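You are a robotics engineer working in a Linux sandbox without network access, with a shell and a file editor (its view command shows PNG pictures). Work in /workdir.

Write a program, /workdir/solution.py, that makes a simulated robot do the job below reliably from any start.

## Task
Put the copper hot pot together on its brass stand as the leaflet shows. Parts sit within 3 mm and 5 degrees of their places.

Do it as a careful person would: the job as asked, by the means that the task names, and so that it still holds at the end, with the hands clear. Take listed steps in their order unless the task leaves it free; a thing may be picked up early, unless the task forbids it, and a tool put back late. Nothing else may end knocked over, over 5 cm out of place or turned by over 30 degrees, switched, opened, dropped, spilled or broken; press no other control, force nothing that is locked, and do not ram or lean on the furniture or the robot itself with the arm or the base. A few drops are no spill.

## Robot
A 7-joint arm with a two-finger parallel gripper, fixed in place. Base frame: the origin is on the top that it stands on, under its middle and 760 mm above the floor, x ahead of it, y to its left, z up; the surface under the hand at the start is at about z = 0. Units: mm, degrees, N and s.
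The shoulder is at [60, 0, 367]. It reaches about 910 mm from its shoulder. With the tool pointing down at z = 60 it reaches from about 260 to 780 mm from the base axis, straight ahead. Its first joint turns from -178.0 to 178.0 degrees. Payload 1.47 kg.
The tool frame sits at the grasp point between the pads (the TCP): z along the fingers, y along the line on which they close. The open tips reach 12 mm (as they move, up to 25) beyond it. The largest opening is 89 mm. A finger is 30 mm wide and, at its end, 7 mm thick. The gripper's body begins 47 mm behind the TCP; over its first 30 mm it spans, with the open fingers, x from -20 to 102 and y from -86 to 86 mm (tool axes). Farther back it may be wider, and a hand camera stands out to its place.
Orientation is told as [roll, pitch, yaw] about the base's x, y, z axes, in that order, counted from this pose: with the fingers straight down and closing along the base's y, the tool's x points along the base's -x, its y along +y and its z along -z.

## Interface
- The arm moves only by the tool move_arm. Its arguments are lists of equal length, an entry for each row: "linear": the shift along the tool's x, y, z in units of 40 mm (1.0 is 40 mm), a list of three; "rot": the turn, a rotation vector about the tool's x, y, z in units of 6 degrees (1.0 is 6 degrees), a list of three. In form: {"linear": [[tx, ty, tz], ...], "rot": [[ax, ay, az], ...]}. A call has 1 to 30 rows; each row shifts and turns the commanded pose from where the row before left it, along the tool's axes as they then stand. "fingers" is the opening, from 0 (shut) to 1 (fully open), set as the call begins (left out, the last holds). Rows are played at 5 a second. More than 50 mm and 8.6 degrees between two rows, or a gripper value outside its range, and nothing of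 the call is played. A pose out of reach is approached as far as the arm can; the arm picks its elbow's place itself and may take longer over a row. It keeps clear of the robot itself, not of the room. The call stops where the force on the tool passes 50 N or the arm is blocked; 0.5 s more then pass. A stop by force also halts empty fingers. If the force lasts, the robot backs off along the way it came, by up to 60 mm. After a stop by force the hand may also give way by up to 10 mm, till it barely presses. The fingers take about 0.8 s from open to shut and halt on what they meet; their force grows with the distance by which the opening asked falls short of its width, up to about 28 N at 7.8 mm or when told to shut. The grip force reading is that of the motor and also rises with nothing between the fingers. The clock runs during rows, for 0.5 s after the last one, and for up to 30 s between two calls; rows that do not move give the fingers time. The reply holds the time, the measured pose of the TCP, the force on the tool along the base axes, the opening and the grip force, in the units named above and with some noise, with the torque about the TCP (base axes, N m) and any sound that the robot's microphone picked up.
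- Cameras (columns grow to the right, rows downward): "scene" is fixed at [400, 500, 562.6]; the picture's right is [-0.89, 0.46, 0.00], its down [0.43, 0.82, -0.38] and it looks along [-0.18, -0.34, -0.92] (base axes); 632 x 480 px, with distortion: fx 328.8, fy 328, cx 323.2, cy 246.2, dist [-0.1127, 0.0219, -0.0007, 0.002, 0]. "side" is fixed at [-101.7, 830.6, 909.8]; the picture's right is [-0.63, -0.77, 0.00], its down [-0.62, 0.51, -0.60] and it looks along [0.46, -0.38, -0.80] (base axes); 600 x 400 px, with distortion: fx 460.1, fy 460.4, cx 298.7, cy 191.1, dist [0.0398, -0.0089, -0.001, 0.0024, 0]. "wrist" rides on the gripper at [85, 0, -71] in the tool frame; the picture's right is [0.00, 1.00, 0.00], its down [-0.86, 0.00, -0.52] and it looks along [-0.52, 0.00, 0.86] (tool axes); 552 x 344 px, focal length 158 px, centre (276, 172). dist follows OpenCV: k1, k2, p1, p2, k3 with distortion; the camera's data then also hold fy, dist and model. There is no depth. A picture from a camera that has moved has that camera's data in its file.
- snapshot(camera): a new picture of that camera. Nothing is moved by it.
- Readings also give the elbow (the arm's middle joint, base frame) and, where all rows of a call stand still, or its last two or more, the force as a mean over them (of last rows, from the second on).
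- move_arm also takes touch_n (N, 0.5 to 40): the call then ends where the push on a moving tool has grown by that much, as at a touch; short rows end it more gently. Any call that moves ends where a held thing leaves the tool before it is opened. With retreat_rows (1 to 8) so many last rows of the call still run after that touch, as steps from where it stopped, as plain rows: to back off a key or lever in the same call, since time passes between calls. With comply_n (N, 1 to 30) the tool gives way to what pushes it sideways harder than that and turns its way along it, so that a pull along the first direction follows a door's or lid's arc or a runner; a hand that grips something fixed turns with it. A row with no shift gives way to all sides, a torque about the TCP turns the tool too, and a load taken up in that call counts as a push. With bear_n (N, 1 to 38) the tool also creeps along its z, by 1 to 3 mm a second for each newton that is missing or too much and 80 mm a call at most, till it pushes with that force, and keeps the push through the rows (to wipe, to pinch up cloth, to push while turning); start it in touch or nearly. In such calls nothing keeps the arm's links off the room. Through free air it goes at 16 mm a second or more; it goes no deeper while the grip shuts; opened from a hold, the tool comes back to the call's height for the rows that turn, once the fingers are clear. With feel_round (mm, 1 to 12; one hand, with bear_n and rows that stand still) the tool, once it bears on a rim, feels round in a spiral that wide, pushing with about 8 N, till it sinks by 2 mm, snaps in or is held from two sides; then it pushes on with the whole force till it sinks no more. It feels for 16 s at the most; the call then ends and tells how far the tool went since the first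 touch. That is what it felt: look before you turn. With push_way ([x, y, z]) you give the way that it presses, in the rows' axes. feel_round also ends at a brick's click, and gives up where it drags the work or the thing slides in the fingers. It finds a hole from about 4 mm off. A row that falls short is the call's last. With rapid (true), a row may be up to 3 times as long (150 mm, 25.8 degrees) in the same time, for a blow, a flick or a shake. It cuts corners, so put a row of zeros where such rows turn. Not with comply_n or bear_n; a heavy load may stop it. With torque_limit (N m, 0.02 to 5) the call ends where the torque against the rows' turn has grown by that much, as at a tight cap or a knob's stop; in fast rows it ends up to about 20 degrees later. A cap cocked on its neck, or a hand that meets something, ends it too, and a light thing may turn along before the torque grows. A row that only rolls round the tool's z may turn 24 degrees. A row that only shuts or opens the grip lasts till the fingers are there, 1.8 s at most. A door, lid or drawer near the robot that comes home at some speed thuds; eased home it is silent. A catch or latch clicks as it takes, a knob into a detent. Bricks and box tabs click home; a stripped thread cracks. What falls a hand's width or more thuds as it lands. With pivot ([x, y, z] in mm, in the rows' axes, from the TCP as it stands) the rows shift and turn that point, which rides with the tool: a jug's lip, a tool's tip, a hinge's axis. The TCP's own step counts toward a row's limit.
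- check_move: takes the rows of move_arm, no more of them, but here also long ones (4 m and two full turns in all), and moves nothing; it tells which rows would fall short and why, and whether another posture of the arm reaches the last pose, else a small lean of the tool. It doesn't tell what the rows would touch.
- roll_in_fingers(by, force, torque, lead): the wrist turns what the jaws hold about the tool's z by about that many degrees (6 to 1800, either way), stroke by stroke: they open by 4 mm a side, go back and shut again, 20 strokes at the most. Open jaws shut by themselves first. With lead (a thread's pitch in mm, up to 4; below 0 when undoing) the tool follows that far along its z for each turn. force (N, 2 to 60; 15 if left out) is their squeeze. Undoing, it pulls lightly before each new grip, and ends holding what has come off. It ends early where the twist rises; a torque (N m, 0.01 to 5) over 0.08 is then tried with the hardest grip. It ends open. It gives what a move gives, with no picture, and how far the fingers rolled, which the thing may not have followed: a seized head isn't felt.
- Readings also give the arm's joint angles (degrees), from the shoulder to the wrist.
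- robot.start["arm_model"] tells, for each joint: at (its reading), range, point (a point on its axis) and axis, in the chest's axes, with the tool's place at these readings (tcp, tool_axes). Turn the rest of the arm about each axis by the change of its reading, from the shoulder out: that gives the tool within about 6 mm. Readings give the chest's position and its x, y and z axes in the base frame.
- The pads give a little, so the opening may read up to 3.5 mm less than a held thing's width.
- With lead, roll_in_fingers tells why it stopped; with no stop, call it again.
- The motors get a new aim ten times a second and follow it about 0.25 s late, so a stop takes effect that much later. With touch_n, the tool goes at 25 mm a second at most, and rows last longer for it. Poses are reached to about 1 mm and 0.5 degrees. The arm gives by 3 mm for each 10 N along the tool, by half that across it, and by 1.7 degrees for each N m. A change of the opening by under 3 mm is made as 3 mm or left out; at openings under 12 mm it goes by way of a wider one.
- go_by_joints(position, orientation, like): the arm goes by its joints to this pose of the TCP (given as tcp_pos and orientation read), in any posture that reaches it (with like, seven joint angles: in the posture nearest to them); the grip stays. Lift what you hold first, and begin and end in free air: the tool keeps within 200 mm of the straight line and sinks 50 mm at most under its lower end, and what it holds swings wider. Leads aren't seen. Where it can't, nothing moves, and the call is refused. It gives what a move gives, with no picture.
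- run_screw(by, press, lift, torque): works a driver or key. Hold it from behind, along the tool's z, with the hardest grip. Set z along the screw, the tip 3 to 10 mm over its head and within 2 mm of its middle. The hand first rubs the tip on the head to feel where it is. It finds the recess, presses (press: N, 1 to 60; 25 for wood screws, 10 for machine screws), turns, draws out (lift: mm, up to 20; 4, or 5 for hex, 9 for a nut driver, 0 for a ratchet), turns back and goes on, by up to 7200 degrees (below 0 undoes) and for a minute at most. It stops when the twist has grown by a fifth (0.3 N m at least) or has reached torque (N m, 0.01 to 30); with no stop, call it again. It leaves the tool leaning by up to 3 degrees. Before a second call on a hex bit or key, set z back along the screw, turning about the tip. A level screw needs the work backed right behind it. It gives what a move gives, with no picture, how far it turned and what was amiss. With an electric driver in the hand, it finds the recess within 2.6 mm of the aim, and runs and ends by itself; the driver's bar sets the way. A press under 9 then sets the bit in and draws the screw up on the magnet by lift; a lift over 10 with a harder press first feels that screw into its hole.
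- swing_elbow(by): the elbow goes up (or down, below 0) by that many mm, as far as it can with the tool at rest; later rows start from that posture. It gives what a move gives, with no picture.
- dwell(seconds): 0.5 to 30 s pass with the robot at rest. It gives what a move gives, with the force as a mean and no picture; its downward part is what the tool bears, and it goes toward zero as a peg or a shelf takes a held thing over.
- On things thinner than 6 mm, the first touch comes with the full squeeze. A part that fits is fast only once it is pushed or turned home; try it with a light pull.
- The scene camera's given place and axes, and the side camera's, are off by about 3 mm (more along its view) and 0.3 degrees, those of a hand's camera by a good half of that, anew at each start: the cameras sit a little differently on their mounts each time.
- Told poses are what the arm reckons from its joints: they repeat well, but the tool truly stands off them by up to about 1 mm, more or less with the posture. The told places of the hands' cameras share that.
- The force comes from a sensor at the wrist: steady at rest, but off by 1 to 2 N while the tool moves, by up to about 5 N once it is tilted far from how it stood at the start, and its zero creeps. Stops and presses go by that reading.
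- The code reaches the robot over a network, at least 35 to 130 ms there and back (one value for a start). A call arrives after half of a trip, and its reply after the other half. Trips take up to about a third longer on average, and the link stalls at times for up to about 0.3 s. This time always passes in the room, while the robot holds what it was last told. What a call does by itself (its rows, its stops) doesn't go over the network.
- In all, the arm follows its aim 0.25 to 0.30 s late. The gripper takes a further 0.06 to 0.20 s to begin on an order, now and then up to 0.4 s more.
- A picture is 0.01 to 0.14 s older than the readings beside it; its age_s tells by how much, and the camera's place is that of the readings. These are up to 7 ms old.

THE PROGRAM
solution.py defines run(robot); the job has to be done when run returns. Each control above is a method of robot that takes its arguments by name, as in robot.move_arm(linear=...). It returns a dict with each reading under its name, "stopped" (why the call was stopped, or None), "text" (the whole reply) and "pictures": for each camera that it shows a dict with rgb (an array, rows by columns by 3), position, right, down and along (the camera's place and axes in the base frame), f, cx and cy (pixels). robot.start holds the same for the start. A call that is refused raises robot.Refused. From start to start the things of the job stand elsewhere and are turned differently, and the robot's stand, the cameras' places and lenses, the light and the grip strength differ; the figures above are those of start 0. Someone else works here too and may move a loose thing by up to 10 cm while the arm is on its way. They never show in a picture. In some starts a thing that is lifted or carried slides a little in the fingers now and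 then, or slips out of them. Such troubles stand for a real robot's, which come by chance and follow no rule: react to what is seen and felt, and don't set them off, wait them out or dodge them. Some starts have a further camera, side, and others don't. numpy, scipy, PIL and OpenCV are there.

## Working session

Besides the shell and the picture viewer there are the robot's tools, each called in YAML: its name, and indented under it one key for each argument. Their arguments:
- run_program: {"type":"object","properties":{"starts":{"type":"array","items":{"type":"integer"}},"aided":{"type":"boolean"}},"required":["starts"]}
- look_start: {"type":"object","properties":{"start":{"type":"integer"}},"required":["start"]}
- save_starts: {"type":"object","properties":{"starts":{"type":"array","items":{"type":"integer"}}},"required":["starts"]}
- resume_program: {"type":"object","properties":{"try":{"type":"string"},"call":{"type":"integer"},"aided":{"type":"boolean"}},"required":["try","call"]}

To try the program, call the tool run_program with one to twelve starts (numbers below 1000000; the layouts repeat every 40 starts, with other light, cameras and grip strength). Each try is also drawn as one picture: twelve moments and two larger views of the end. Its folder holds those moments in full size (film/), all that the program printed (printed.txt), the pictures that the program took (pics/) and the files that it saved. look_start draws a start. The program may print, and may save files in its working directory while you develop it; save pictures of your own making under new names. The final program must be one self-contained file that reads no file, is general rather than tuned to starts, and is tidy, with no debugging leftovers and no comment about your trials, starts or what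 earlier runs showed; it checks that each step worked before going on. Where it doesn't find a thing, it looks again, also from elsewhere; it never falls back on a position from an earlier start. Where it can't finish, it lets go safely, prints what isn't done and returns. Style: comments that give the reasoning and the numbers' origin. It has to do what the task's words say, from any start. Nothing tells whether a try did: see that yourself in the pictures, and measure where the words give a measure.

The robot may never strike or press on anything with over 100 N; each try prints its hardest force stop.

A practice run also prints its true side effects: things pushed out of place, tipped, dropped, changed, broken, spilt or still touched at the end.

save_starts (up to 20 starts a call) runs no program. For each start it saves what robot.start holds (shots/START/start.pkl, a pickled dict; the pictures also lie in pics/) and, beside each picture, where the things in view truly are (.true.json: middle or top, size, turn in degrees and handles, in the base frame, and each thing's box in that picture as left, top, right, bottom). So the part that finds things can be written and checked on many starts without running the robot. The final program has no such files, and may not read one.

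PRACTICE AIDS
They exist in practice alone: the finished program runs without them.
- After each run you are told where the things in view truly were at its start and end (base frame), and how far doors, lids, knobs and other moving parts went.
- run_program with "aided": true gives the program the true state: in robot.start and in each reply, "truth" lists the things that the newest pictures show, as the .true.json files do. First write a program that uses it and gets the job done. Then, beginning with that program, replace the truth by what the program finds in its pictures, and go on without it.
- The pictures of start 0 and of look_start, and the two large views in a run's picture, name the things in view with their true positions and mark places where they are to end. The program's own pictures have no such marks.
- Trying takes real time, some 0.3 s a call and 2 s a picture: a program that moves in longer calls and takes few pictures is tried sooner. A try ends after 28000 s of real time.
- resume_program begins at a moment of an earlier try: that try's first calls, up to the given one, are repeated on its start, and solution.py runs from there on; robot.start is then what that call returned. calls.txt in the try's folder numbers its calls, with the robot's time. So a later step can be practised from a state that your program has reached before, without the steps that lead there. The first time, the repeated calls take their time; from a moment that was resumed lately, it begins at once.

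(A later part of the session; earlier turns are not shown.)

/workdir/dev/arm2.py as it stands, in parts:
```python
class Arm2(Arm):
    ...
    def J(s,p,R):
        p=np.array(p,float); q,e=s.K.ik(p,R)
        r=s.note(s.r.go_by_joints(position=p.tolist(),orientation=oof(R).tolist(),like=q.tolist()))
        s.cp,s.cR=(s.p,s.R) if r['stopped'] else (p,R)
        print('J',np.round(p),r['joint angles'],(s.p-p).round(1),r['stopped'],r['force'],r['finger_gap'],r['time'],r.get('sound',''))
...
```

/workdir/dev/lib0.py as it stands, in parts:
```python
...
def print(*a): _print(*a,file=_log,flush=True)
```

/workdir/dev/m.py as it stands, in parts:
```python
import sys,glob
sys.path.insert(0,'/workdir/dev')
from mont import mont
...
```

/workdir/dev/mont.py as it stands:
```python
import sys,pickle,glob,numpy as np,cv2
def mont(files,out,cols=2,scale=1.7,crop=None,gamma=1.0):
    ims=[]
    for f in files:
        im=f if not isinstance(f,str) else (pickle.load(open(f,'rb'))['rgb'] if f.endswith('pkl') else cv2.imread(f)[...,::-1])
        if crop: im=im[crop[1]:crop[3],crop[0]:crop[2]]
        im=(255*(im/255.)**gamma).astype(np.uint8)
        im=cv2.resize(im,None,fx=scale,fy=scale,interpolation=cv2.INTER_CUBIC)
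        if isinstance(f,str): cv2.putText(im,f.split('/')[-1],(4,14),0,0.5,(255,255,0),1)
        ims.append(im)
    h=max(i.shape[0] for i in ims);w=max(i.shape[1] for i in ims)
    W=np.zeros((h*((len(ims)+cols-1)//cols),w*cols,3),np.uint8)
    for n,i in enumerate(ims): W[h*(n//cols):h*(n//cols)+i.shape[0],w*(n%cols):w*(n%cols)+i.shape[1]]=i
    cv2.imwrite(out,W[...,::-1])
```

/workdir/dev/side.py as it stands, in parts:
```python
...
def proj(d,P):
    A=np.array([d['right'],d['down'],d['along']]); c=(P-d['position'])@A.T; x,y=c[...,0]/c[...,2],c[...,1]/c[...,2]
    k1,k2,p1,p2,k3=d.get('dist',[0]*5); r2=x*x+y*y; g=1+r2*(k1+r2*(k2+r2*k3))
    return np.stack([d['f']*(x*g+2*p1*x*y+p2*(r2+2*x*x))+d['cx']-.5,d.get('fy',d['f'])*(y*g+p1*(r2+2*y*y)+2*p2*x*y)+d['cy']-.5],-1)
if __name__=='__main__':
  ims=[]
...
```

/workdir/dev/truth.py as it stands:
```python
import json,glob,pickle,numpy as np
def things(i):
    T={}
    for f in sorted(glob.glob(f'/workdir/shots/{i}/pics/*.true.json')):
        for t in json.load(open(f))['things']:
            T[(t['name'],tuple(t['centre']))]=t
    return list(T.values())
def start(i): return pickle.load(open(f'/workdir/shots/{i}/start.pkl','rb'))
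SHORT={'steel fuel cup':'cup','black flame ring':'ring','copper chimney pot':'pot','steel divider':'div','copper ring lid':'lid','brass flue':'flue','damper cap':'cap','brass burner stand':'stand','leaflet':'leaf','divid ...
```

View /tmp/m.png

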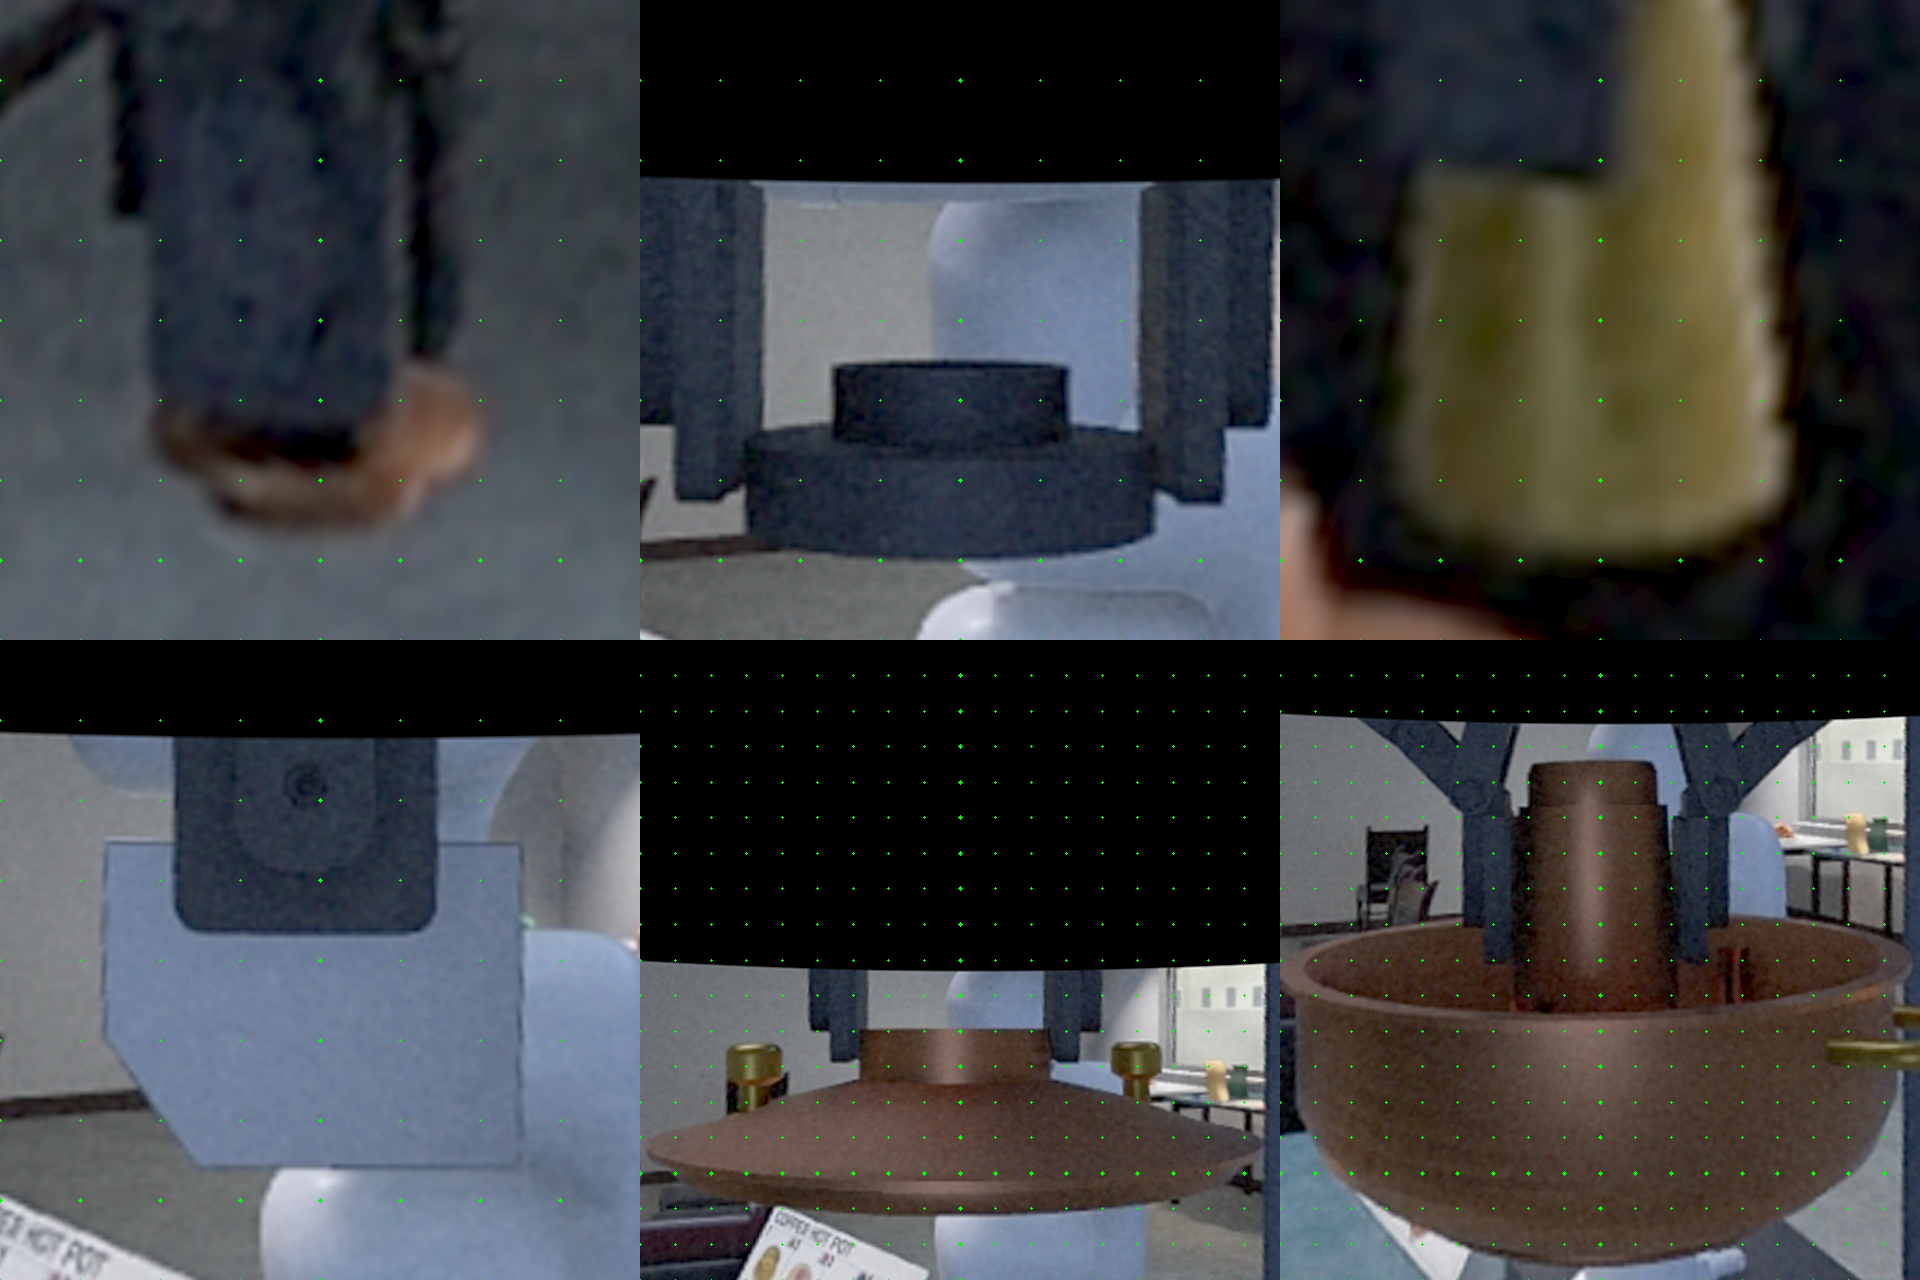

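```bash
mkdir -p /workdir/src; cd /workdir; cat > src/a_geometry.py <<'E'
import cv2
import numpy as np
from scipy import ndimage
from scipy.optimize import least_squares
from scipy.spatial.transform import Rotation

# ---------------------------------------------------------------- geometry
# Lengths are in mm and angles in degrees. A pose is a 4 x 4 matrix.

X, Y, Z = np.eye(3)


def pose(place=(0, 0, 0), axes=np.eye(3)):
    result = np.eye(4)
    result[:3, :3], result[:3, 3] = axes, place
    return result


def turn(vector, about=(0, 0, 0)):
    """The turn by a rotation vector about a point."""
    axes = Rotation.from_rotvec(vector, degrees=True).as_matrix()
    return pose(about - axes @ about, axes)


def inverse(p):
    return pose(-p[:3, :3].T @ p[:3, 3], p[:3, :3].T)


def moved(p, points):
    return points @ p[:3, :3].T + p[:3, 3]


def nudged(p, change, about):
    """A pose shifted by change[:3] and turned by change[3:] about a point."""
    return pose(change[:3]) @ turn(change[3:], about) @ p


def turn_between(a, b):
    return Rotation.from_matrix(b[:3, :3] @ a[:3, :3].T).as_rotvec(degrees=True)


def norm(vectors):
    return np.linalg.norm(vectors, axis=-1)


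def unit(vectors):
    return vectors / (norm(vectors)[..., None] + 1e-9)


def heading(vector):
    return np.degrees(np.arctan2(vector[1], vector[0]))


def toward(angle):
    """The level unit vector with this heading."""
    angle = np.radians(angle)
    return np.stack([np.cos(angle), np.sin(angle), 0 * angle], -1)


def wrapped(angle, period=360):
    return (angle + period / 2) % period - period / 2


def tilt(p):
    return np.degrees(np.arccos(np.clip(p[2, 2], -1, 1)))


def grid(*ranges):
    return np.stack(np.meshgrid(*ranges, indexing="ij"), -1).reshape(-1, len(ranges)).astype(float)


def along(a, b, spacing):
    """Points spread evenly between two points."""
    count = int(norm(b - a) / spacing) + 1
    return a + (np.arange(count)[:, None] + 0.5) / count * (b - a)


E
cat > src/b_shapes.py <<'E'
# ------------------------------------------------------------------ shapes

class Solid:
    """A body of one colour, made from a flat outline that runs anticlockwise.

    A corner with a third entry is too blunt or too hidden to show in a picture.
    """
    CELL, MARGIN = 0.5, 30

    def __init__(self, colour, outline, at=pose()):
        self.colour, self.at = colour, at
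        self.corners = np.array([corner[:2] for corner in outline], float)
        self.sharp = [len(corner) == 2 for corner in outline]
        self.sides = list(zip(self.corners, np.roll(self.corners, -1, 0)))

    def tabulate(self, sides):
        """Tables the signed distance to the outline, so that it is one look-up later."""
        self.low = self.corners.min(0) - self.MARGIN
        xs, ys = (np.arange(a, b + self.MARGIN, self.CELL) for a, b in zip(self.low, self.corners.max(0)))
        cells = grid(xs, ys)
        nearest, inside = np.inf, False
        for a, b in sides:
            share = np.clip((cells - a) @ (b - a) / norm(b - a) ** 2, 0, 1)
            nearest = np.minimum(nearest, norm(cells - a - share[:, None] * (b - a)))
            level = (a[1] > cells[:, 1]) != (b[1] > cells[:, 1])
            inside ^= level & (cells[:, 0] < a[0] + (cells[:, 1] - a[1]) * (b[0] - a[0]) / (b[1] - a[1] + 1e-9))
        self.table = np.where(inside, -nearest, nearest).reshape(len(xs), len(ys))

    def flat_distance(self, u, v):
        u, v = (u - self.low[0]) / self.CELL, (v - self.low[1]) / self.CELL
        i, j = np.clip(u, 0, self.table.shape[0] - 1), np.clip(v, 0, self.table.shape[1] - 1)
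        return self.table[(i + 0.5).astype(int), (j + 0.5).astype(int)] + self.CELL * np.hypot(u - i, v - j)


class Turned(Solid):
    """An outline in (radius, z), turned about z."""

    def __init__(self, colour, outline, at=pose()):
        super().__init__(colour, outline, at)
        self.sides = [(a, b) for a, b in self.sides if a[0] + b[0] > 0]
        self.tabulate(self.sides)
        self.skin = np.concatenate([self.circle(*p, 4) for a, b in self.sides for p in along(a, b, 4)])

    @staticmethod
    def circle(radius, z, spacing):
        count = int(2 * np.pi * radius / spacing) + 1
        return radius * toward((np.arange(count) + 0.5) * 360 / count) + z * Z

    def distance(self, points):
        return self.flat_distance(np.hypot(points[..., 0], points[..., 1]), points[..., 2])

    def edges(self, eye, spacing):
        """Points and directions on the creases, and on the contours as seen from the eye."""
        for (radius, z), sharp in zip(self.corners, self.sharp):
            if sharp and radius > 0:
                points = self.circle(radius, z, spacing)
                yield points, np.cross(Z, points)
        for (r0, z0), (r1, z1) in self.sides:
            if abs(z1 - z0) > 5:
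                cosine = (r0 + (r1 - r0) * (eye[2] - z0) / (z1 - z0)) / (norm(eye[:2]) + 1e-9)
                for side in (-1, 1) if abs(cosine) < 1 else ():
                    out = toward(heading(eye) + side * np.degrees(np.arccos(cosine)))
                    a, b = r0 * out + z0 * Z, r1 * out + z1 * Z
                    yield along(a, b, spacing), b - a


class Plate(Solid):
    """An outline in (x, z) with a thickness along y."""

    def __init__(self, colour, outline, thickness, at=pose()):
        super().__init__(colour, outline, at)
        self.half = thickness / 2
        self.tabulate(self.sides)
        low, high = self.corners.min(0), self.corners.max(0)
        spans = (low[0], high[0]), (-self.half, self.half), (low[1], high[1])
        points = grid(*(np.linspace(a, b, int((b - a) / 4) + 2) for a, b in spans))
        self.skin = points[abs(self.distance(points)) < 0.5]

    def distance(self, points):
        flat, across = self.flat_distance(points[..., 0], points[..., 2]), abs(points[..., 1]) - self.half
        return np.where((flat > 0) & (across > 0), np.hypot(flat, across), np.maximum(flat, across))

    def edges(self, eye, spacing):
        for (x0, z0), (x1, z1) in self.sides:
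            a, b, half = x0 * X + z0 * Z, x1 * X + z1 * Z, self.half * Y
            for start, end in (a - half, b - half), (a + half, b + half), (a - half, a + half):
                yield along(start, end, spacing), end - start


class Shape:
    """A thing's solids. Its origin is the middle of its underside, with z up."""

    def __init__(self, *solids):
        self.solids = solids
        self.skin = np.concatenate([moved(s.at, s.skin) for s in solids])
        self.colours = np.concatenate([[s.colour] * len(s.skin) for s in solids])
        self.height, self.radius = self.skin[:, 2].max(), norm(self.skin[:, :2]).max()
        self.middle = Z * self.height / 2
        self.bound = norm(self.skin - self.middle).max()

    def distance(self, at, points, limit=30):
        """Signed distance of points from the thing at that pose, told up to a limit."""
        result = np.full(points.shape[:-1], float(limit))
        offsets = points - moved(at, self.middle)
        near = np.einsum("...i,...i", offsets, offsets) < (self.bound + limit) ** 2
        if near.any():
            each = [s.distance(moved(inverse(at @ s.at), points[near])) for s in self.solids]
            result[near] = np.minimum(np.min(each, 0), limit)
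        return result

    def edges(self, at, eye, spacing):
        points, directions = [], []
        for solid in self.solids:
            frame = at @ solid.at
            for some, direction in solid.edges(moved(inverse(frame), eye), spacing):
                points.append(moved(frame, some))
                directions.append(np.broadcast_to(unit(direction) @ frame[:3, :3].T, some.shape))
        return np.concatenate(points), np.concatenate(directions)


E
cat > dev/models0.py <<'E'
F=0
OUT=dict(
stand=[(0,0),(78,0,F),(78,4),(65,9),(65,54,F),(68,58),(61,58),(61,8),(26,8,F),(26,11),(23.5,11),(23.5,8,F),(0,8)],
cup=[(0,0),(20,0,F),(22,2),(22,30),(20,30),(0,30)],
ring=[(23,0,F),(26,0),(26,11),(15,11),(15,20),(12,20),(12,8,F),(23,8,F)],
pot=[(55,0,F),(58,0),(58,8,F),(64,9,F),(76,26,F),(78,56,F),(82,59),(75,60),(73,28,F),(61,12),(25,12),(21,100),(18,100,F),(18,112),(15,112),(22,9,F),(55,9,F)],
lid=[(69,0,F),(72,0),(72,6,F),(82,7),(27,23),(27,37),(23,37),(23,21,F),(69,6,F)],
flue=[(19.5,0),(23,0),(17.5,66),(14.5,66)],
cap=[(0,0),(13,0),(13,8,F),(21,9),(8,14),(8,29),(0,30)])
E
cat > dev/ba.py <<'E'
import sys,glob,pickle,time
sys.path.insert(0,'/workdir/dev')
exec(open('/workdir/src/a_geometry.py').read()); exec(open('/workdir/src/b_shapes.py').read()); exec(open('/workdir/dev/models0.py').read())
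from mont import mont
from truth import SHORT
def tip(g): return 12.3+np.sqrt(55**2-(35.465-(88.8-g)/2)**2)-42.04
def hand_blocks(g):
    t=tip(g); h=g/2
    B=[[(-16,16,h,h+7,t),(-16,16,h,h+7,t-9)],[(-16,16,h,h+14,t-9),(-16,16,h,h+14,t-42)],[(-14,14,h+2,h+15,t-42),(-14,14,h+2,h+15,t-56)],
       [(-14,14,h+2,h+16,t-48),(-14,14,12,48,-75)],[(-8,8,h+4,h+18,t-45),(-8,8,h+20,h+42,t-72)]]
    return B+[[(a,b,-d,-c,z) for a,b,c,d,z in k] for k in B]
class V:
    def __init__(s,f):
        d=s.d=pickle.load(open(f,'rb')); s.name=f; s.rgb=d['rgb']; s.f=d['f']; s.c=np.array([d['cx'],d['cy']])-0.5
        s.told=pose(d['position'],np.array([d['right'],d['down'],d['along']]).T); s.cam=s.told
        l=np.log(cv2.GaussianBlur(s.rgb.astype(np.float32),(0,0),0.6)+40)
        s.img=l@np.array([[.33,.34,.33],[.7,0,-.7],[.5,-1,.5]],np.float32).T
        s.tool=pose(d['tcp'],d['R']); s.mask=np.zeros(s.rgb.shape[:2],np.uint8); s.mask[284:]=1
        for k in hand_blocks(d['gap']):
            P=np.array([(x,y,z) for a,b,c,e,z in k for x in (a,b) for y in (c,e)])
            cv2.fillConvexPoly(s.mask,cv2.convexHull(np.round(s.project(moved(s.tool,P))).astype(np.int32)),1)
        s.mask0=s.mask; s.mask=cv2.dilate(s.mask,np.ones((9,9)))
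        s.T={SHORT[t['name']]:t for t in d['truth']}
    def project(s,P,cam=None,f=None):
        c=moved(inverse(s.cam if cam is None else cam),P); return c[...,:2]/np.maximum(c[...,2:],5)*(f or s.f)+s.c
def tpose(t): return pose(np.array(t['centre'])-Z*t['size'][2]/2)@turn(Z*t['yaw'])
def sample(img,uv): return cv2.remap(img,uv.astype(np.float32),None,cv2.INTER_CUBIC,borderMode=cv2.BORDER_REPLICATE)
def visible(v,P,things):
    uv=v.project(P); ok=(uv>3).all(1)&(uv<[548,340]).all(1); i=np.clip(np.round(uv),0,[551,343]).astype(int); ok&=v.mask[i[:,1],i[:,0]]==0
    R=P[:,None]+unit(v.cam[:3,3]-P)[:,None]*np.arange(1.5,170,2)[:,None]
    for sh,at in things: ok&=sh.distance(at,R,1).min(1)>-0.5
    return ok
def measure(v,P,D,reach):
    uv=v.project(P); t=unit(v.project(P+D*.1)-uv); n=t[:,::-1]*[1,-1]
    o=np.arange(-reach-1,reach+1.01,.25); pr=sample(v.img,uv[:,None]+n[:,None]*o[:,None])
    g=norm(pr[:,4:]-pr[:,:-4]); o=o[2:-2]
    pk=(g[:,1:-1]>=g[:,2:])&(g[:,1:-1]>g[:,:-2]); sc=pk*g[:,1:-1]*np.exp(-(o[1:-1]/reach)**2); k=sc.argmax(1)+1; r=np.arange(len(k))
    a,b,c=g[r,k-1],g[r,k],g[r,k+1]; off=o[k]+.25*np.clip(.5*(a-c)/(a-2*b+c-1e-9),-1,1)
    return uv+n*off[:,None],n,(sc.max(1)>0)*b**2/(b**2+.06**2)
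def draw(v,Ps,s=4,half=90,g=.7):
    im=cv2.resize((255*(v.rgb/255.)**g).astype(np.uint8),None,fx=s,fy=s,interpolation=cv2.INTER_CUBIC)
    uv=(v.project(Ps)+.5)*s-.5
    for p in uv: cv2.circle(im,tuple(np.round(p).astype(int)),1,(0,255,0),-1)
    c=uv.mean(0); return cv2.getRectSubPix(im,(2*half*s,2*half*s),tuple(np.round(c)+.5))
if __name__=='__main__':
    S={k:Shape(Turned(k,o)) for k,o in OUT.items()}
    ims=[]
    for n,k in (('stand',3),('cup',9),('ring',18),('pot',25),('lid',52),('flue',63),('cap',72),('pot',31)):
        v=V(glob.glob(f'/workdir/runs/010_start24/v_{k:03d}*')[0]); at=tpose(v.T[n])
        P,D=S[n].edges(at,v.cam[:3,3],3); t=time.time(); ok=visible(v,P,[(S[n],at)]); print(time.time()-t,len(P),ok.sum())
        v.rgb=v.rgb.copy(); v.rgb[cv2.Canny(v.mask0*255,1,1)>0]=(255,0,0)
        ims.append(draw(v,P[ok],3,80) if n in('stand','pot','lid') else draw(v,P[ok],6,40))
    mont(ims,'/tmp/m.png',4,1)
E
python dev/ba.py
```

```text
0.004795551300048828 871 582
0.0006816387176513672 156 131
0.0008871555328369141 232 173
0.003799915313720703 901 633
0.002290487289428711 520 319
0.001066446304321289 250 144
0.0005846023559570312 124 82
0.004074811935424805 945 418
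```

View /tmp/m.png

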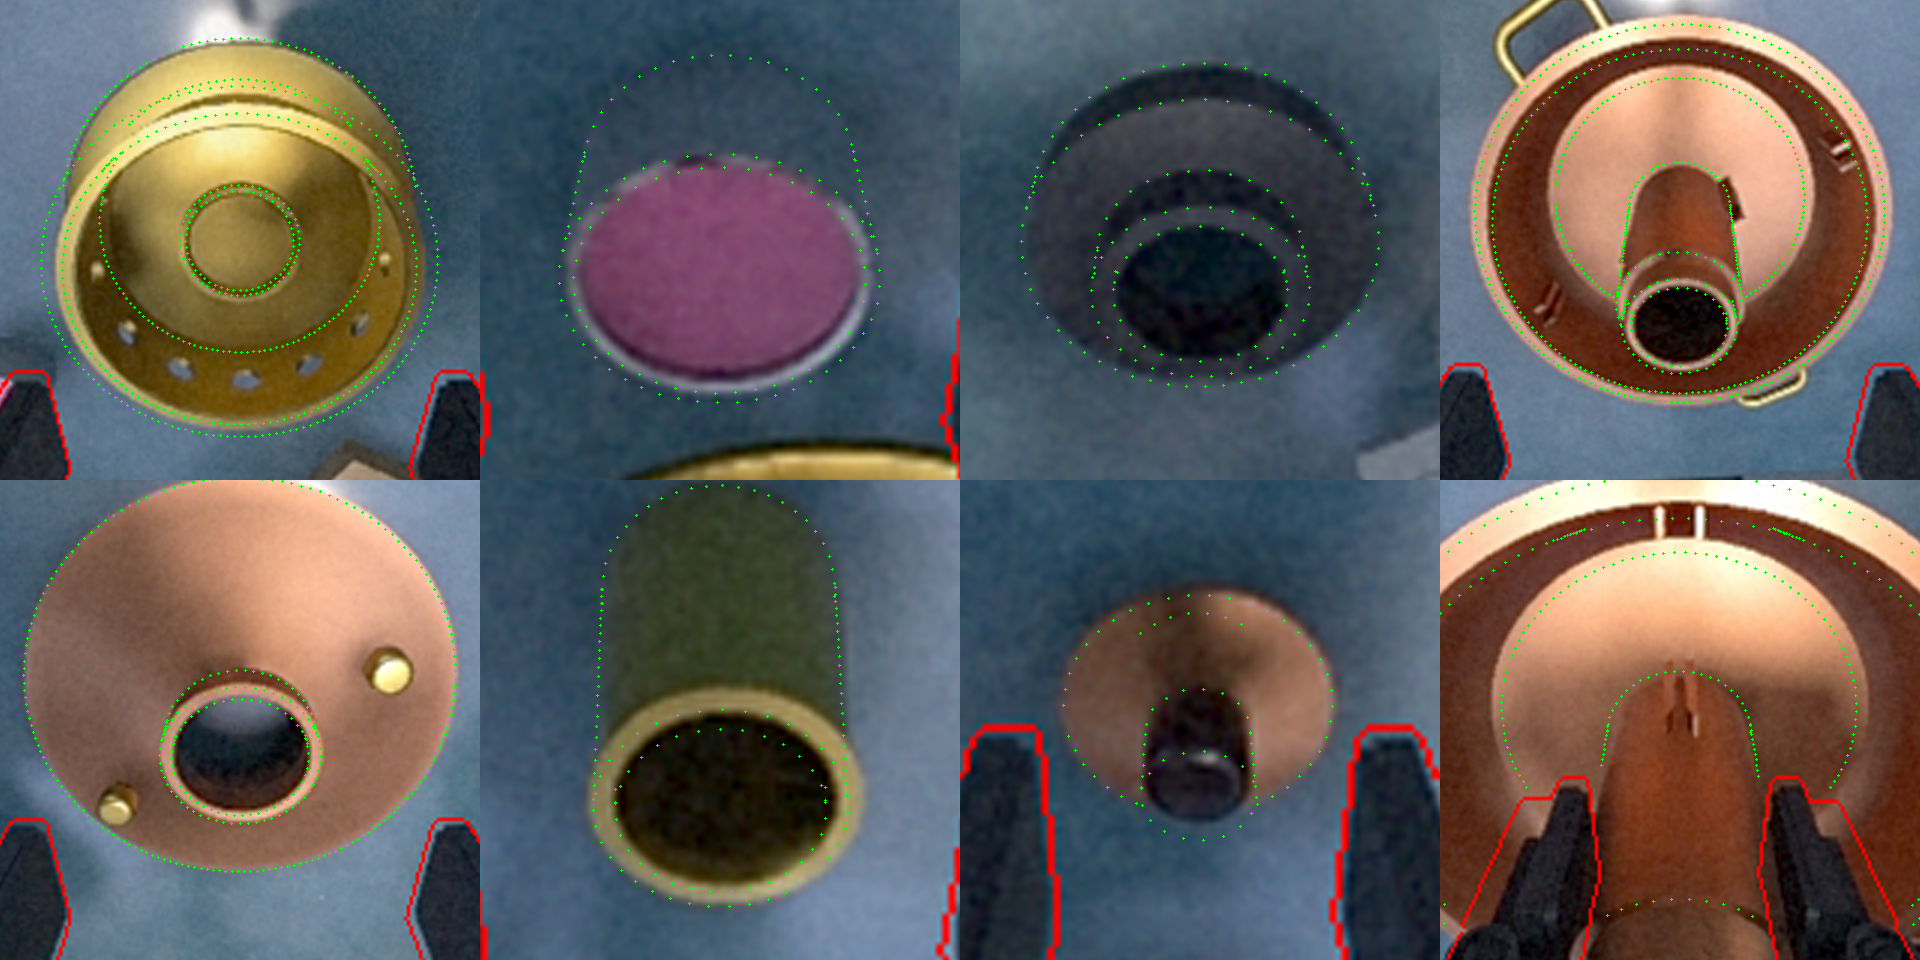

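```bash
cd /workdir; cat > dev/models0.py <<'E'
F=0
OUT=dict(
stand=[(0,0),(78,0,F),(78,3),(62,9),(62,54,F),(64,58),(59,58),(59,8),(26,8,F),(26,11),(23.5,11),(23.5,8,F),(0,8)],
cup=[(0,0),(20,0,F),(22,2),(22,30),(20.5,30),(20.5,27),(0,27)],
ring=[(23,0,F),(26,0),(26,11),(15,11),(15,20),(12,20),(12,8,F),(23,8,F)],
pot=[(55,0,F),(58,0),(58,8,F),(66,9,F),(78,26,F),(80,56,F),(82,59),(77,60),(76,28,F),(65,12),(25,12),(21,100),(18,100,F),(18,112),(15,112),(22,9,F),(55,9,F)],
lid=[(69,0,F),(72,0),(72,6,F),(82,7),(27,23),(27,37),(24,37),(24,21,F),(69,6,F)],
flue=[(19.5,0),(23,0),(17.5,66),(15,66)],
cap=[(0,0),(13,0),(13,7,F),(21,7,F),(21,9),(8,14),(8,29),(0,30)])
E
cat > dev/ba2.py <<'E'
from ba import *
import scipy.sparse as sp, scipy.sparse.linalg as spl
runs=['004_start0','005_start9','006_start49']+[f'010_start{i}' for i in (3,13,24,27)]+[f'011_start{i}' for i in (5,6,10)]
S={k:Shape(Turned(k,o)) for k,o in OUT.items()}
idx={}; x=[]; sig=[]
def var(key,val,s):
    if key not in idx: idx[key]=np.arange(len(x),len(x)+len(val)); x.extend(val); sig.extend(s)
    return idx[key]
SIZE=dict(stand=(78,58),cup=(22,30),ring=(26,20),pot=(82,112),lid=(82,37),flue=(23,66),cap=(21,30))
for n,o in OUT.items():
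    for i,c in enumerate(o):
        if len(c)==2 and c[0]>0: var((n,i),c,[.05 if c[0]==SIZE[n][0] else 1.5,.05 if c[1] in(0,SIZE[n][1]) else 1.5])
G=var('g',[0,0,0],[.001,.001,.001])
obs=[]
for r in runs:
    for f in sorted(glob.glob(f'/workdir/runs/{r}/v_*.pkl')):
        if pickle.load(open(f,'rb'))['rgb'].shape[0]!=344: continue
        v=V(f); v.ci=var(r,[0]*7,[1.5,1.5,3,.2,.2,.2,.5]); v.things=[(S[n],tpose(t)) for n,t in v.T.items() if n in S]
        v.vi=var(f,[0,0,0],[.15,.15,.15])
        for n,t in v.T.items():
            if n in S and t['tilt']==0 and t['foot_top_z'][0]==0 and norm(t['centre']-v.cam[:3,3])<290 and moved(inverse(v.cam),np.array(t['centre']))[2]>90 and not any(k in f for k in('shut','_up','down')):
                obs.append((v,n,var((r,n,tuple(t['centre']),t['yaw']),t['centre'][:2],[.4,.4])))
x=np.array(x,float); x0=x.copy(); sig=np.array(sig); print(len(obs),len(x))
def cam(v,c,w): return pose(w)@v.told@pose(c[:3])@turn(c[3:6])
for it,reach in enumerate((4,3,3,2,2,1.5,1.5,1.5)):
    H=np.diag(1/sig**2); b=(x0-x)/sig**2; tot=[];st={}
    S={n:Shape(Turned(n,[tuple(x[idx[n,i]]) if (n,i) in idx else c for i,c in enumerate(o)])) for n,o in OUT.items()}
    for v,n,pi in obs:
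        v.cam=cam(v,x[v.ci],x[v.vi]); v.f=v.d['f']+x[v.ci][6]
        things=[(S[n],pose([*x[pi],0]))]+[(S[m],tpose(t)) for m,t in v.T.items() if m in S and m!=n]
        for i in range(len(OUT[n])):
            if (n,i) not in idx: continue
            ii=np.r_[v.ci,pi,idx[n,i],v.vi]; y=x[ii]; N=int(np.clip(y[9]*1.2,24,64)); U=toward(np.arange(N)*360/N)
            pts=lambda y,U:U*y[9]+[y[7],y[8],y[10]]
            ok=visible(v,pts(y,U),things); U=U[ok]
            if len(U)<3: continue
            m,nn,w=measure(v,pts(y,U),np.cross(Z,U),reach)
            f=lambda y:((v.project(pts(y,U),cam(v,y,y[11:]),v.d['f']+y[6])-m)*nn).sum(1)
            e=f(y); J=np.array([(f(y+1e-3*d)-e)/1e-3 for d in np.eye(len(y))]).T
            w=w/(1+(e/(reach/4))**2); st.setdefault((n,i),[]).append(w.mean()); tot+=list(abs(e[w>.2])); w=w/1.**2
            H[np.ix_(ii,ii)]+=J.T@(J*w[:,None]); b[ii]-=J.T@(w*e)
    x+=np.linalg.solve(H,b); print(it,np.median(tot),flush=True)
for k,i in idx.items():
    if k in runs: print(k,x[i].round(2))
    elif len(k)==2: print(k,x0[i],x[i].round(2),np.round(np.mean(st.get(k,[0])),2),len(st.get(k,[])))
print(np.std([x[i]-x0[i] for k,i in idx.items() if len(k)==4],0), np.std([x[i] for k,i in idx.items() if 'pkl' in k],0))
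pickle.dump({r:x[idx[r]] for r in runs},open('/workdir/dev/cams.pkl','wb'))
E
cd dev; time python ba2.py
```

```text
531 1650
0 0.7706744441640718
1 0.4448018202514654
2 0.3455099030864847
3 0.27000674863638235
4 0.25223361883339823
5 0.2193136207715462
6 0.21729944481900054
7 0.21575282574868548
('stand', 2) [78.  3.] [77.65  3.38] 0.52 141
('stand', 3) [62.  9.] [60.54  7.99] 0.56 135
('stand', 5) [64. 58.] [64.2  57.97] 0.5 129
('stand', 6) [59. 58.] [58.3  57.95] 0.5 98
('stand', 7) [59.  8.] [57.54  8.09] 0.43 92
('stand', 9) [26. 11.] [25.38 10.37] 0.36 77
('stand', 10) [23.5 11. ] [23.81 14.76] 0.51 75
('cup', 2) [22.  2.] [21.98  1.4 ] 0.29 51
('cup', 3) [22. 30.] [21.77 29.99] 0.52 48
('cup', 4) [20.5 30. ] [21.4  29.99] 0.64 47
('cup', 5) [20.5 27. ] [20.69 28.04] 0.41 49
('ring', 1) [26.  0.] [25.81  0.09] 0.5 52
('ring', 2) [26. 11.] [25.96 10.58] 0.56 52
('ring', 3) [15. 11.] [14.74 11.21] 0.62 50
('ring', 4) [15. 20.] [15.21 19.95] 0.37 49
('ring', 5) [12. 20.] [11.51 19.97] 0.69 48
('pot', 1) [58.  0.] [58.74  0.  ] 0.17 22
('pot', 6) [82. 59.] [81.81 56.39] 0.16 67
('pot', 7) [77. 60.] [77.62 59.61] 0.61 67
('pot', 9) [65. 12.] [66.02 11.09] 0.54 69
('pot', 10) [25. 12.] [22.58 11.89] 0.46 66
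('pot', 11) [ 21. 100.] [ 21.29 100.06] 0.4 36
('pot', 13) [ 18. 112.] [ 17.57 112.02] 0.42 35
('pot', 14) [ 15. 112.] [ 14.89 111.98] 0.56 35
('lid', 1) [72.  0.] [71.44  0.  ] 0.07 6
('lid', 3) [82.  7.] [82.19  7.87] 0.62 36
('lid', 4) [27. 23.] [26.65 23.45] 0.58 31
('lid', 5) [27. 37.] [27.18 37.03] 0.64 32
('lid', 6) [24. 37.] [23.02 37.04] 0.63 31
('flue', 0) [19.5  0. ] [20.27 -0.  ] 0.14 50
('flue', 1) [23.  0.] [22.86  0.05] 0.45 60
('flue', 2) [17.5 66. ] [15.21 65.98] 0.64 51
('flue', 3) [15. 66.] [15.2  65.98] 0.64 51
('cap', 1) [13.  0.] [9.19 0.01] 0.25 7
('cap', 4) [21.  9.] [21.17 10.46] 0.63 103
('cap', 5) [ 8. 14.] [ 7.03 15.34] 0.6 95
('cap', 6) [ 8. 29.] [ 7.25 28.53] 0.5 91
004_start0 [ 0.28 -0.07 -1.11  0.1  -0.18  0.04  0.01]
005_start9 [-1.66  0.2   1.17 -0.07 -0.08 -0.12 -0.08]
006_start49 [-0.04  0.42  0.42  0.17 -0.29  0.29 -0.32]
010_start3 [-0.08 -1.74  0.37  0.11 -0.23  0.1  -0.28]
010_start13 [-0.02  0.46 -1.13  0.14 -0.07 -0.2  -0.55]
010_start24 [-0.47  0.5  -0.43  0.01  0.06  0.21 -0.35]
010_start27 [-0.09  0.64  0.89  0.11 -0.13  0.02 -0.35]
011_start5 [ 1.34 -0.   -2.63  0.14 -0.05  0.1  -0.1 ]
011_start6 [ 0.16  0.02 -0.17  0.02 -0.03 -0.02 -0.02]
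011_start10 [ 0.53 -0.2   0.97  0.13  0.22  0.05 -0.42]
[0.38664207 0.5049499 ] [0.0425042  0.03948904 0.0360048 ]
real	0m29.594s
user	0m28.812s
sys	0m0.884s
```

```bash
cd /workdir/dev; cat >> ba2.py <<'E'
if len(sys.argv)>1:
  ims=[]
  for n,(r0,r1,z0,z1) in (('stand',(52,82,-5,25)),('stand',(45,75,40,70)),('stand',(10,40,-5,25)),('pot',(60,90,42,72)),('pot',(5,35,92,122)),('flue',(2,32,50,80)),('cap',(0,30,3,33)),('cup',(5,35,10,40))):
    rz=grid(np.arange(r0,r1,.33),np.arange(z1,z0,-.33)); E=np.zeros(len(rz)); k=int(np.sqrt(len(rz))+.5)
    for v,m,pi in [o for o in obs if o[1]==n][::2]:
        U=toward(np.arange(24)*15.); P=U[None]*rz[:,None,:1]+rz[:,None,1:]*Z+[*x[pi],0]
        uv=v.project(P); t=unit(v.project(P+.1*np.cross(Z,U))-uv); nn=t[...,::-1]*[1,-1]
        g=norm(sample(v.img,uv+nn*.5)-sample(v.img,uv-nn*.5))*(1-cv2.remap(v.mask,uv.astype(np.float32),None,cv2.INTER_NEAREST)); E+=(g/(g+.2)).mean(1)
    E=E.reshape(k,k).T; im=cv2.applyColorMap(cv2.resize(((E-E.min())/np.ptp(E)*255).astype(np.uint8),None,fx=5,fy=5,interpolation=cv2.INTER_CUBIC),cv2.COLORMAP_TURBO)[...,::-1].copy()
    pk=np.argwhere((E==ndimage.maximum_filter(E,7))&(E>E.mean()+E.std())); print(n,[(round(r0+j*.33,1),round(z1-i*.33,1),round(float((E[i,j]-E.min())/np.ptp(E)),2)) for i,j in pk.tolist()])
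    cv2.putText(im,f'{n} r{r0}-{r1} z{z0}-{z1}',(4,14),0,.5,(255,255,255)); ims.append(im)
  mont(ims,'/tmp/m.png',4,1)
E
sed -i 's/(17.5,66),(15,66)/(18.5,66),(15.2,66)/; s/(82,59),(77,60)/(82,60),(77.6,60)/; s/(25,12),(21,100)/(24,12),(21,100)/; s/(26,11),(23.5,11)/(26.5,12),(23.8,12)/; s/(21,9),(8,14),(8,29)/(21,10.5),(7.5,15),(7.5,28.5)/' models0.py; python ba2.py 1 | grep -v start
```

```text
531 1650
0 0.7441911563778353
1 0.42734824666341314
2 0.3376021021620448
3 0.26216852677368224
4 0.2457910530573399
5 0.21892722701032327
6 0.21806304271621407
7 0.21832934223616196
('stand', 2) [78.  3.] [77.64  3.29] 0.53 137
('stand', 3) [62.  9.] [60.51  7.91] 0.58 127
('stand', 5) [64. 58.] [64.2  57.96] 0.54 114
('stand', 6) [59. 58.] [58.29 57.95] 0.51 97
('stand', 7) [59.  8.] [57.56  7.96] 0.45 88
('stand', 9) [26.5 12. ] [25.42 10.38] 0.37 74
('stand', 10) [23.8 12. ] [23.8  14.87] 0.54 75
('cup', 2) [22.  2.] [21.98  1.4 ] 0.29 51
('cup', 3) [22. 30.] [21.76 29.99] 0.51 47
('cup', 4) [20.5 30. ] [21.38 30.  ] 0.63 47
('cup', 5) [20.5 27. ] [20.66 28.05] 0.42 49
('ring', 1) [26.  0.] [25.8   0.09] 0.51 52
('ring', 2) [26. 11.] [25.96 10.58] 0.56 52
('ring', 3) [15. 11.] [14.74 11.23] 0.63 50
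('ring', 4) [15. 20.] [15.2  19.95] 0.36 49
('ring', 5) [12. 20.] [11.51 19.98] 0.68 48
('pot', 1) [58.  0.] [58.15  0.  ] 0.19 21
('pot', 6) [82. 60.] [82.48 59.45] 0.12 67
('pot', 7) [77.6 60. ] [77.37 59.93] 0.6 67
('pot', 9) [65. 12.] [65.85 11.46] 0.55 67
('pot', 10) [24. 12.] [22.54 12.5 ] 0.45 66
('pot', 11) [ 21. 100.] [ 21.22 100.16] 0.39 36
('pot', 13) [ 18. 112.] [ 17.49 112.02] 0.41 35
('pot', 14) [ 15. 112.] [ 14.86 111.99] 0.57 35
('lid', 1) [72.  0.] [71.25  0.  ] 0.09 4
('lid', 3) [82.  7.] [82.19  7.8 ] 0.63 36
('lid', 4) [27. 23.] [26.62 23.37] 0.57 31
('lid', 5) [27. 37.] [27.16 37.03] 0.64 31
('lid', 6) [24. 37.] [23.01 37.04] 0.64 31
('flue', 0) [19.5  0. ] [19.89  0.  ] 0.27 16
('flue', 1) [23.  0.] [22.85  0.05] 0.47 60
('flue', 2) [18.5 66. ] [19.05 65.95] 0.61 52
('flue', 3) [15.2 66. ] [15.19 65.99] 0.62 51
('cap', 1) [13.  0.] [9.33 0.01] 0.28 7
('cap', 4) [21.  10.5] [21.17 10.44] 0.64 103
('cap', 5) [ 7.5 15. ] [ 7.03 15.28] 0.6 95
('cap', 6) [ 7.5 28.5] [ 7.27 28.49] 0.49 91
[0.4004191  0.51737547] [0.04337132 0.0391527  0.03636982]
stand [(62.2, 22.7, 0.42), (59.6, 5.9, 0.63), (77.4, 2.9, 1.0), (58.9, -2.4, 0.43)]
stand [(64.1, 58.1, 1.0), (58.5, 57.8, 0.87), (63.8, 52.5, 0.6), (65.1, 51.5, 0.59)]
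stand [(26.8, 15.1, 0.76), (24.2, 14.8, 1.0), (28.2, 12.8, 0.68), (25.5, 9.8, 0.86), (21.9, 9.5, 0.92), (27.2, 8.5, 0.84), (24.2, 6.5, 0.84), (25.8, 3.9, 0.81)]
pot [(84.1, 60.5, 0.9), (77.5, 59.8, 1.0)]
pot [(14.9, 112.1, 1.0), (17.2, 112.1, 0.7), (20.8, 104.8, 0.53), (21.5, 100.5, 0.53), (18.5, 99.9, 0.51)]
flue [(15.2, 65.8, 1.0), (19.2, 65.8, 0.82), (17.8, 61.8, 0.65)]
cap [(7.3, 28.7, 0.94), (0.0, 23.1, 0.64), (7.3, 15.5, 0.97), (21.4, 10.6, 1.0), (1.3, 9.2, 0.59), (0.0, 8.9, 0.59), (0.0, 5.6, 0.54), (0.0, 4.0, 0.54)]
cup [(21.5, 29.8, 1.0), (20.5, 28.1, 0.95)]
```

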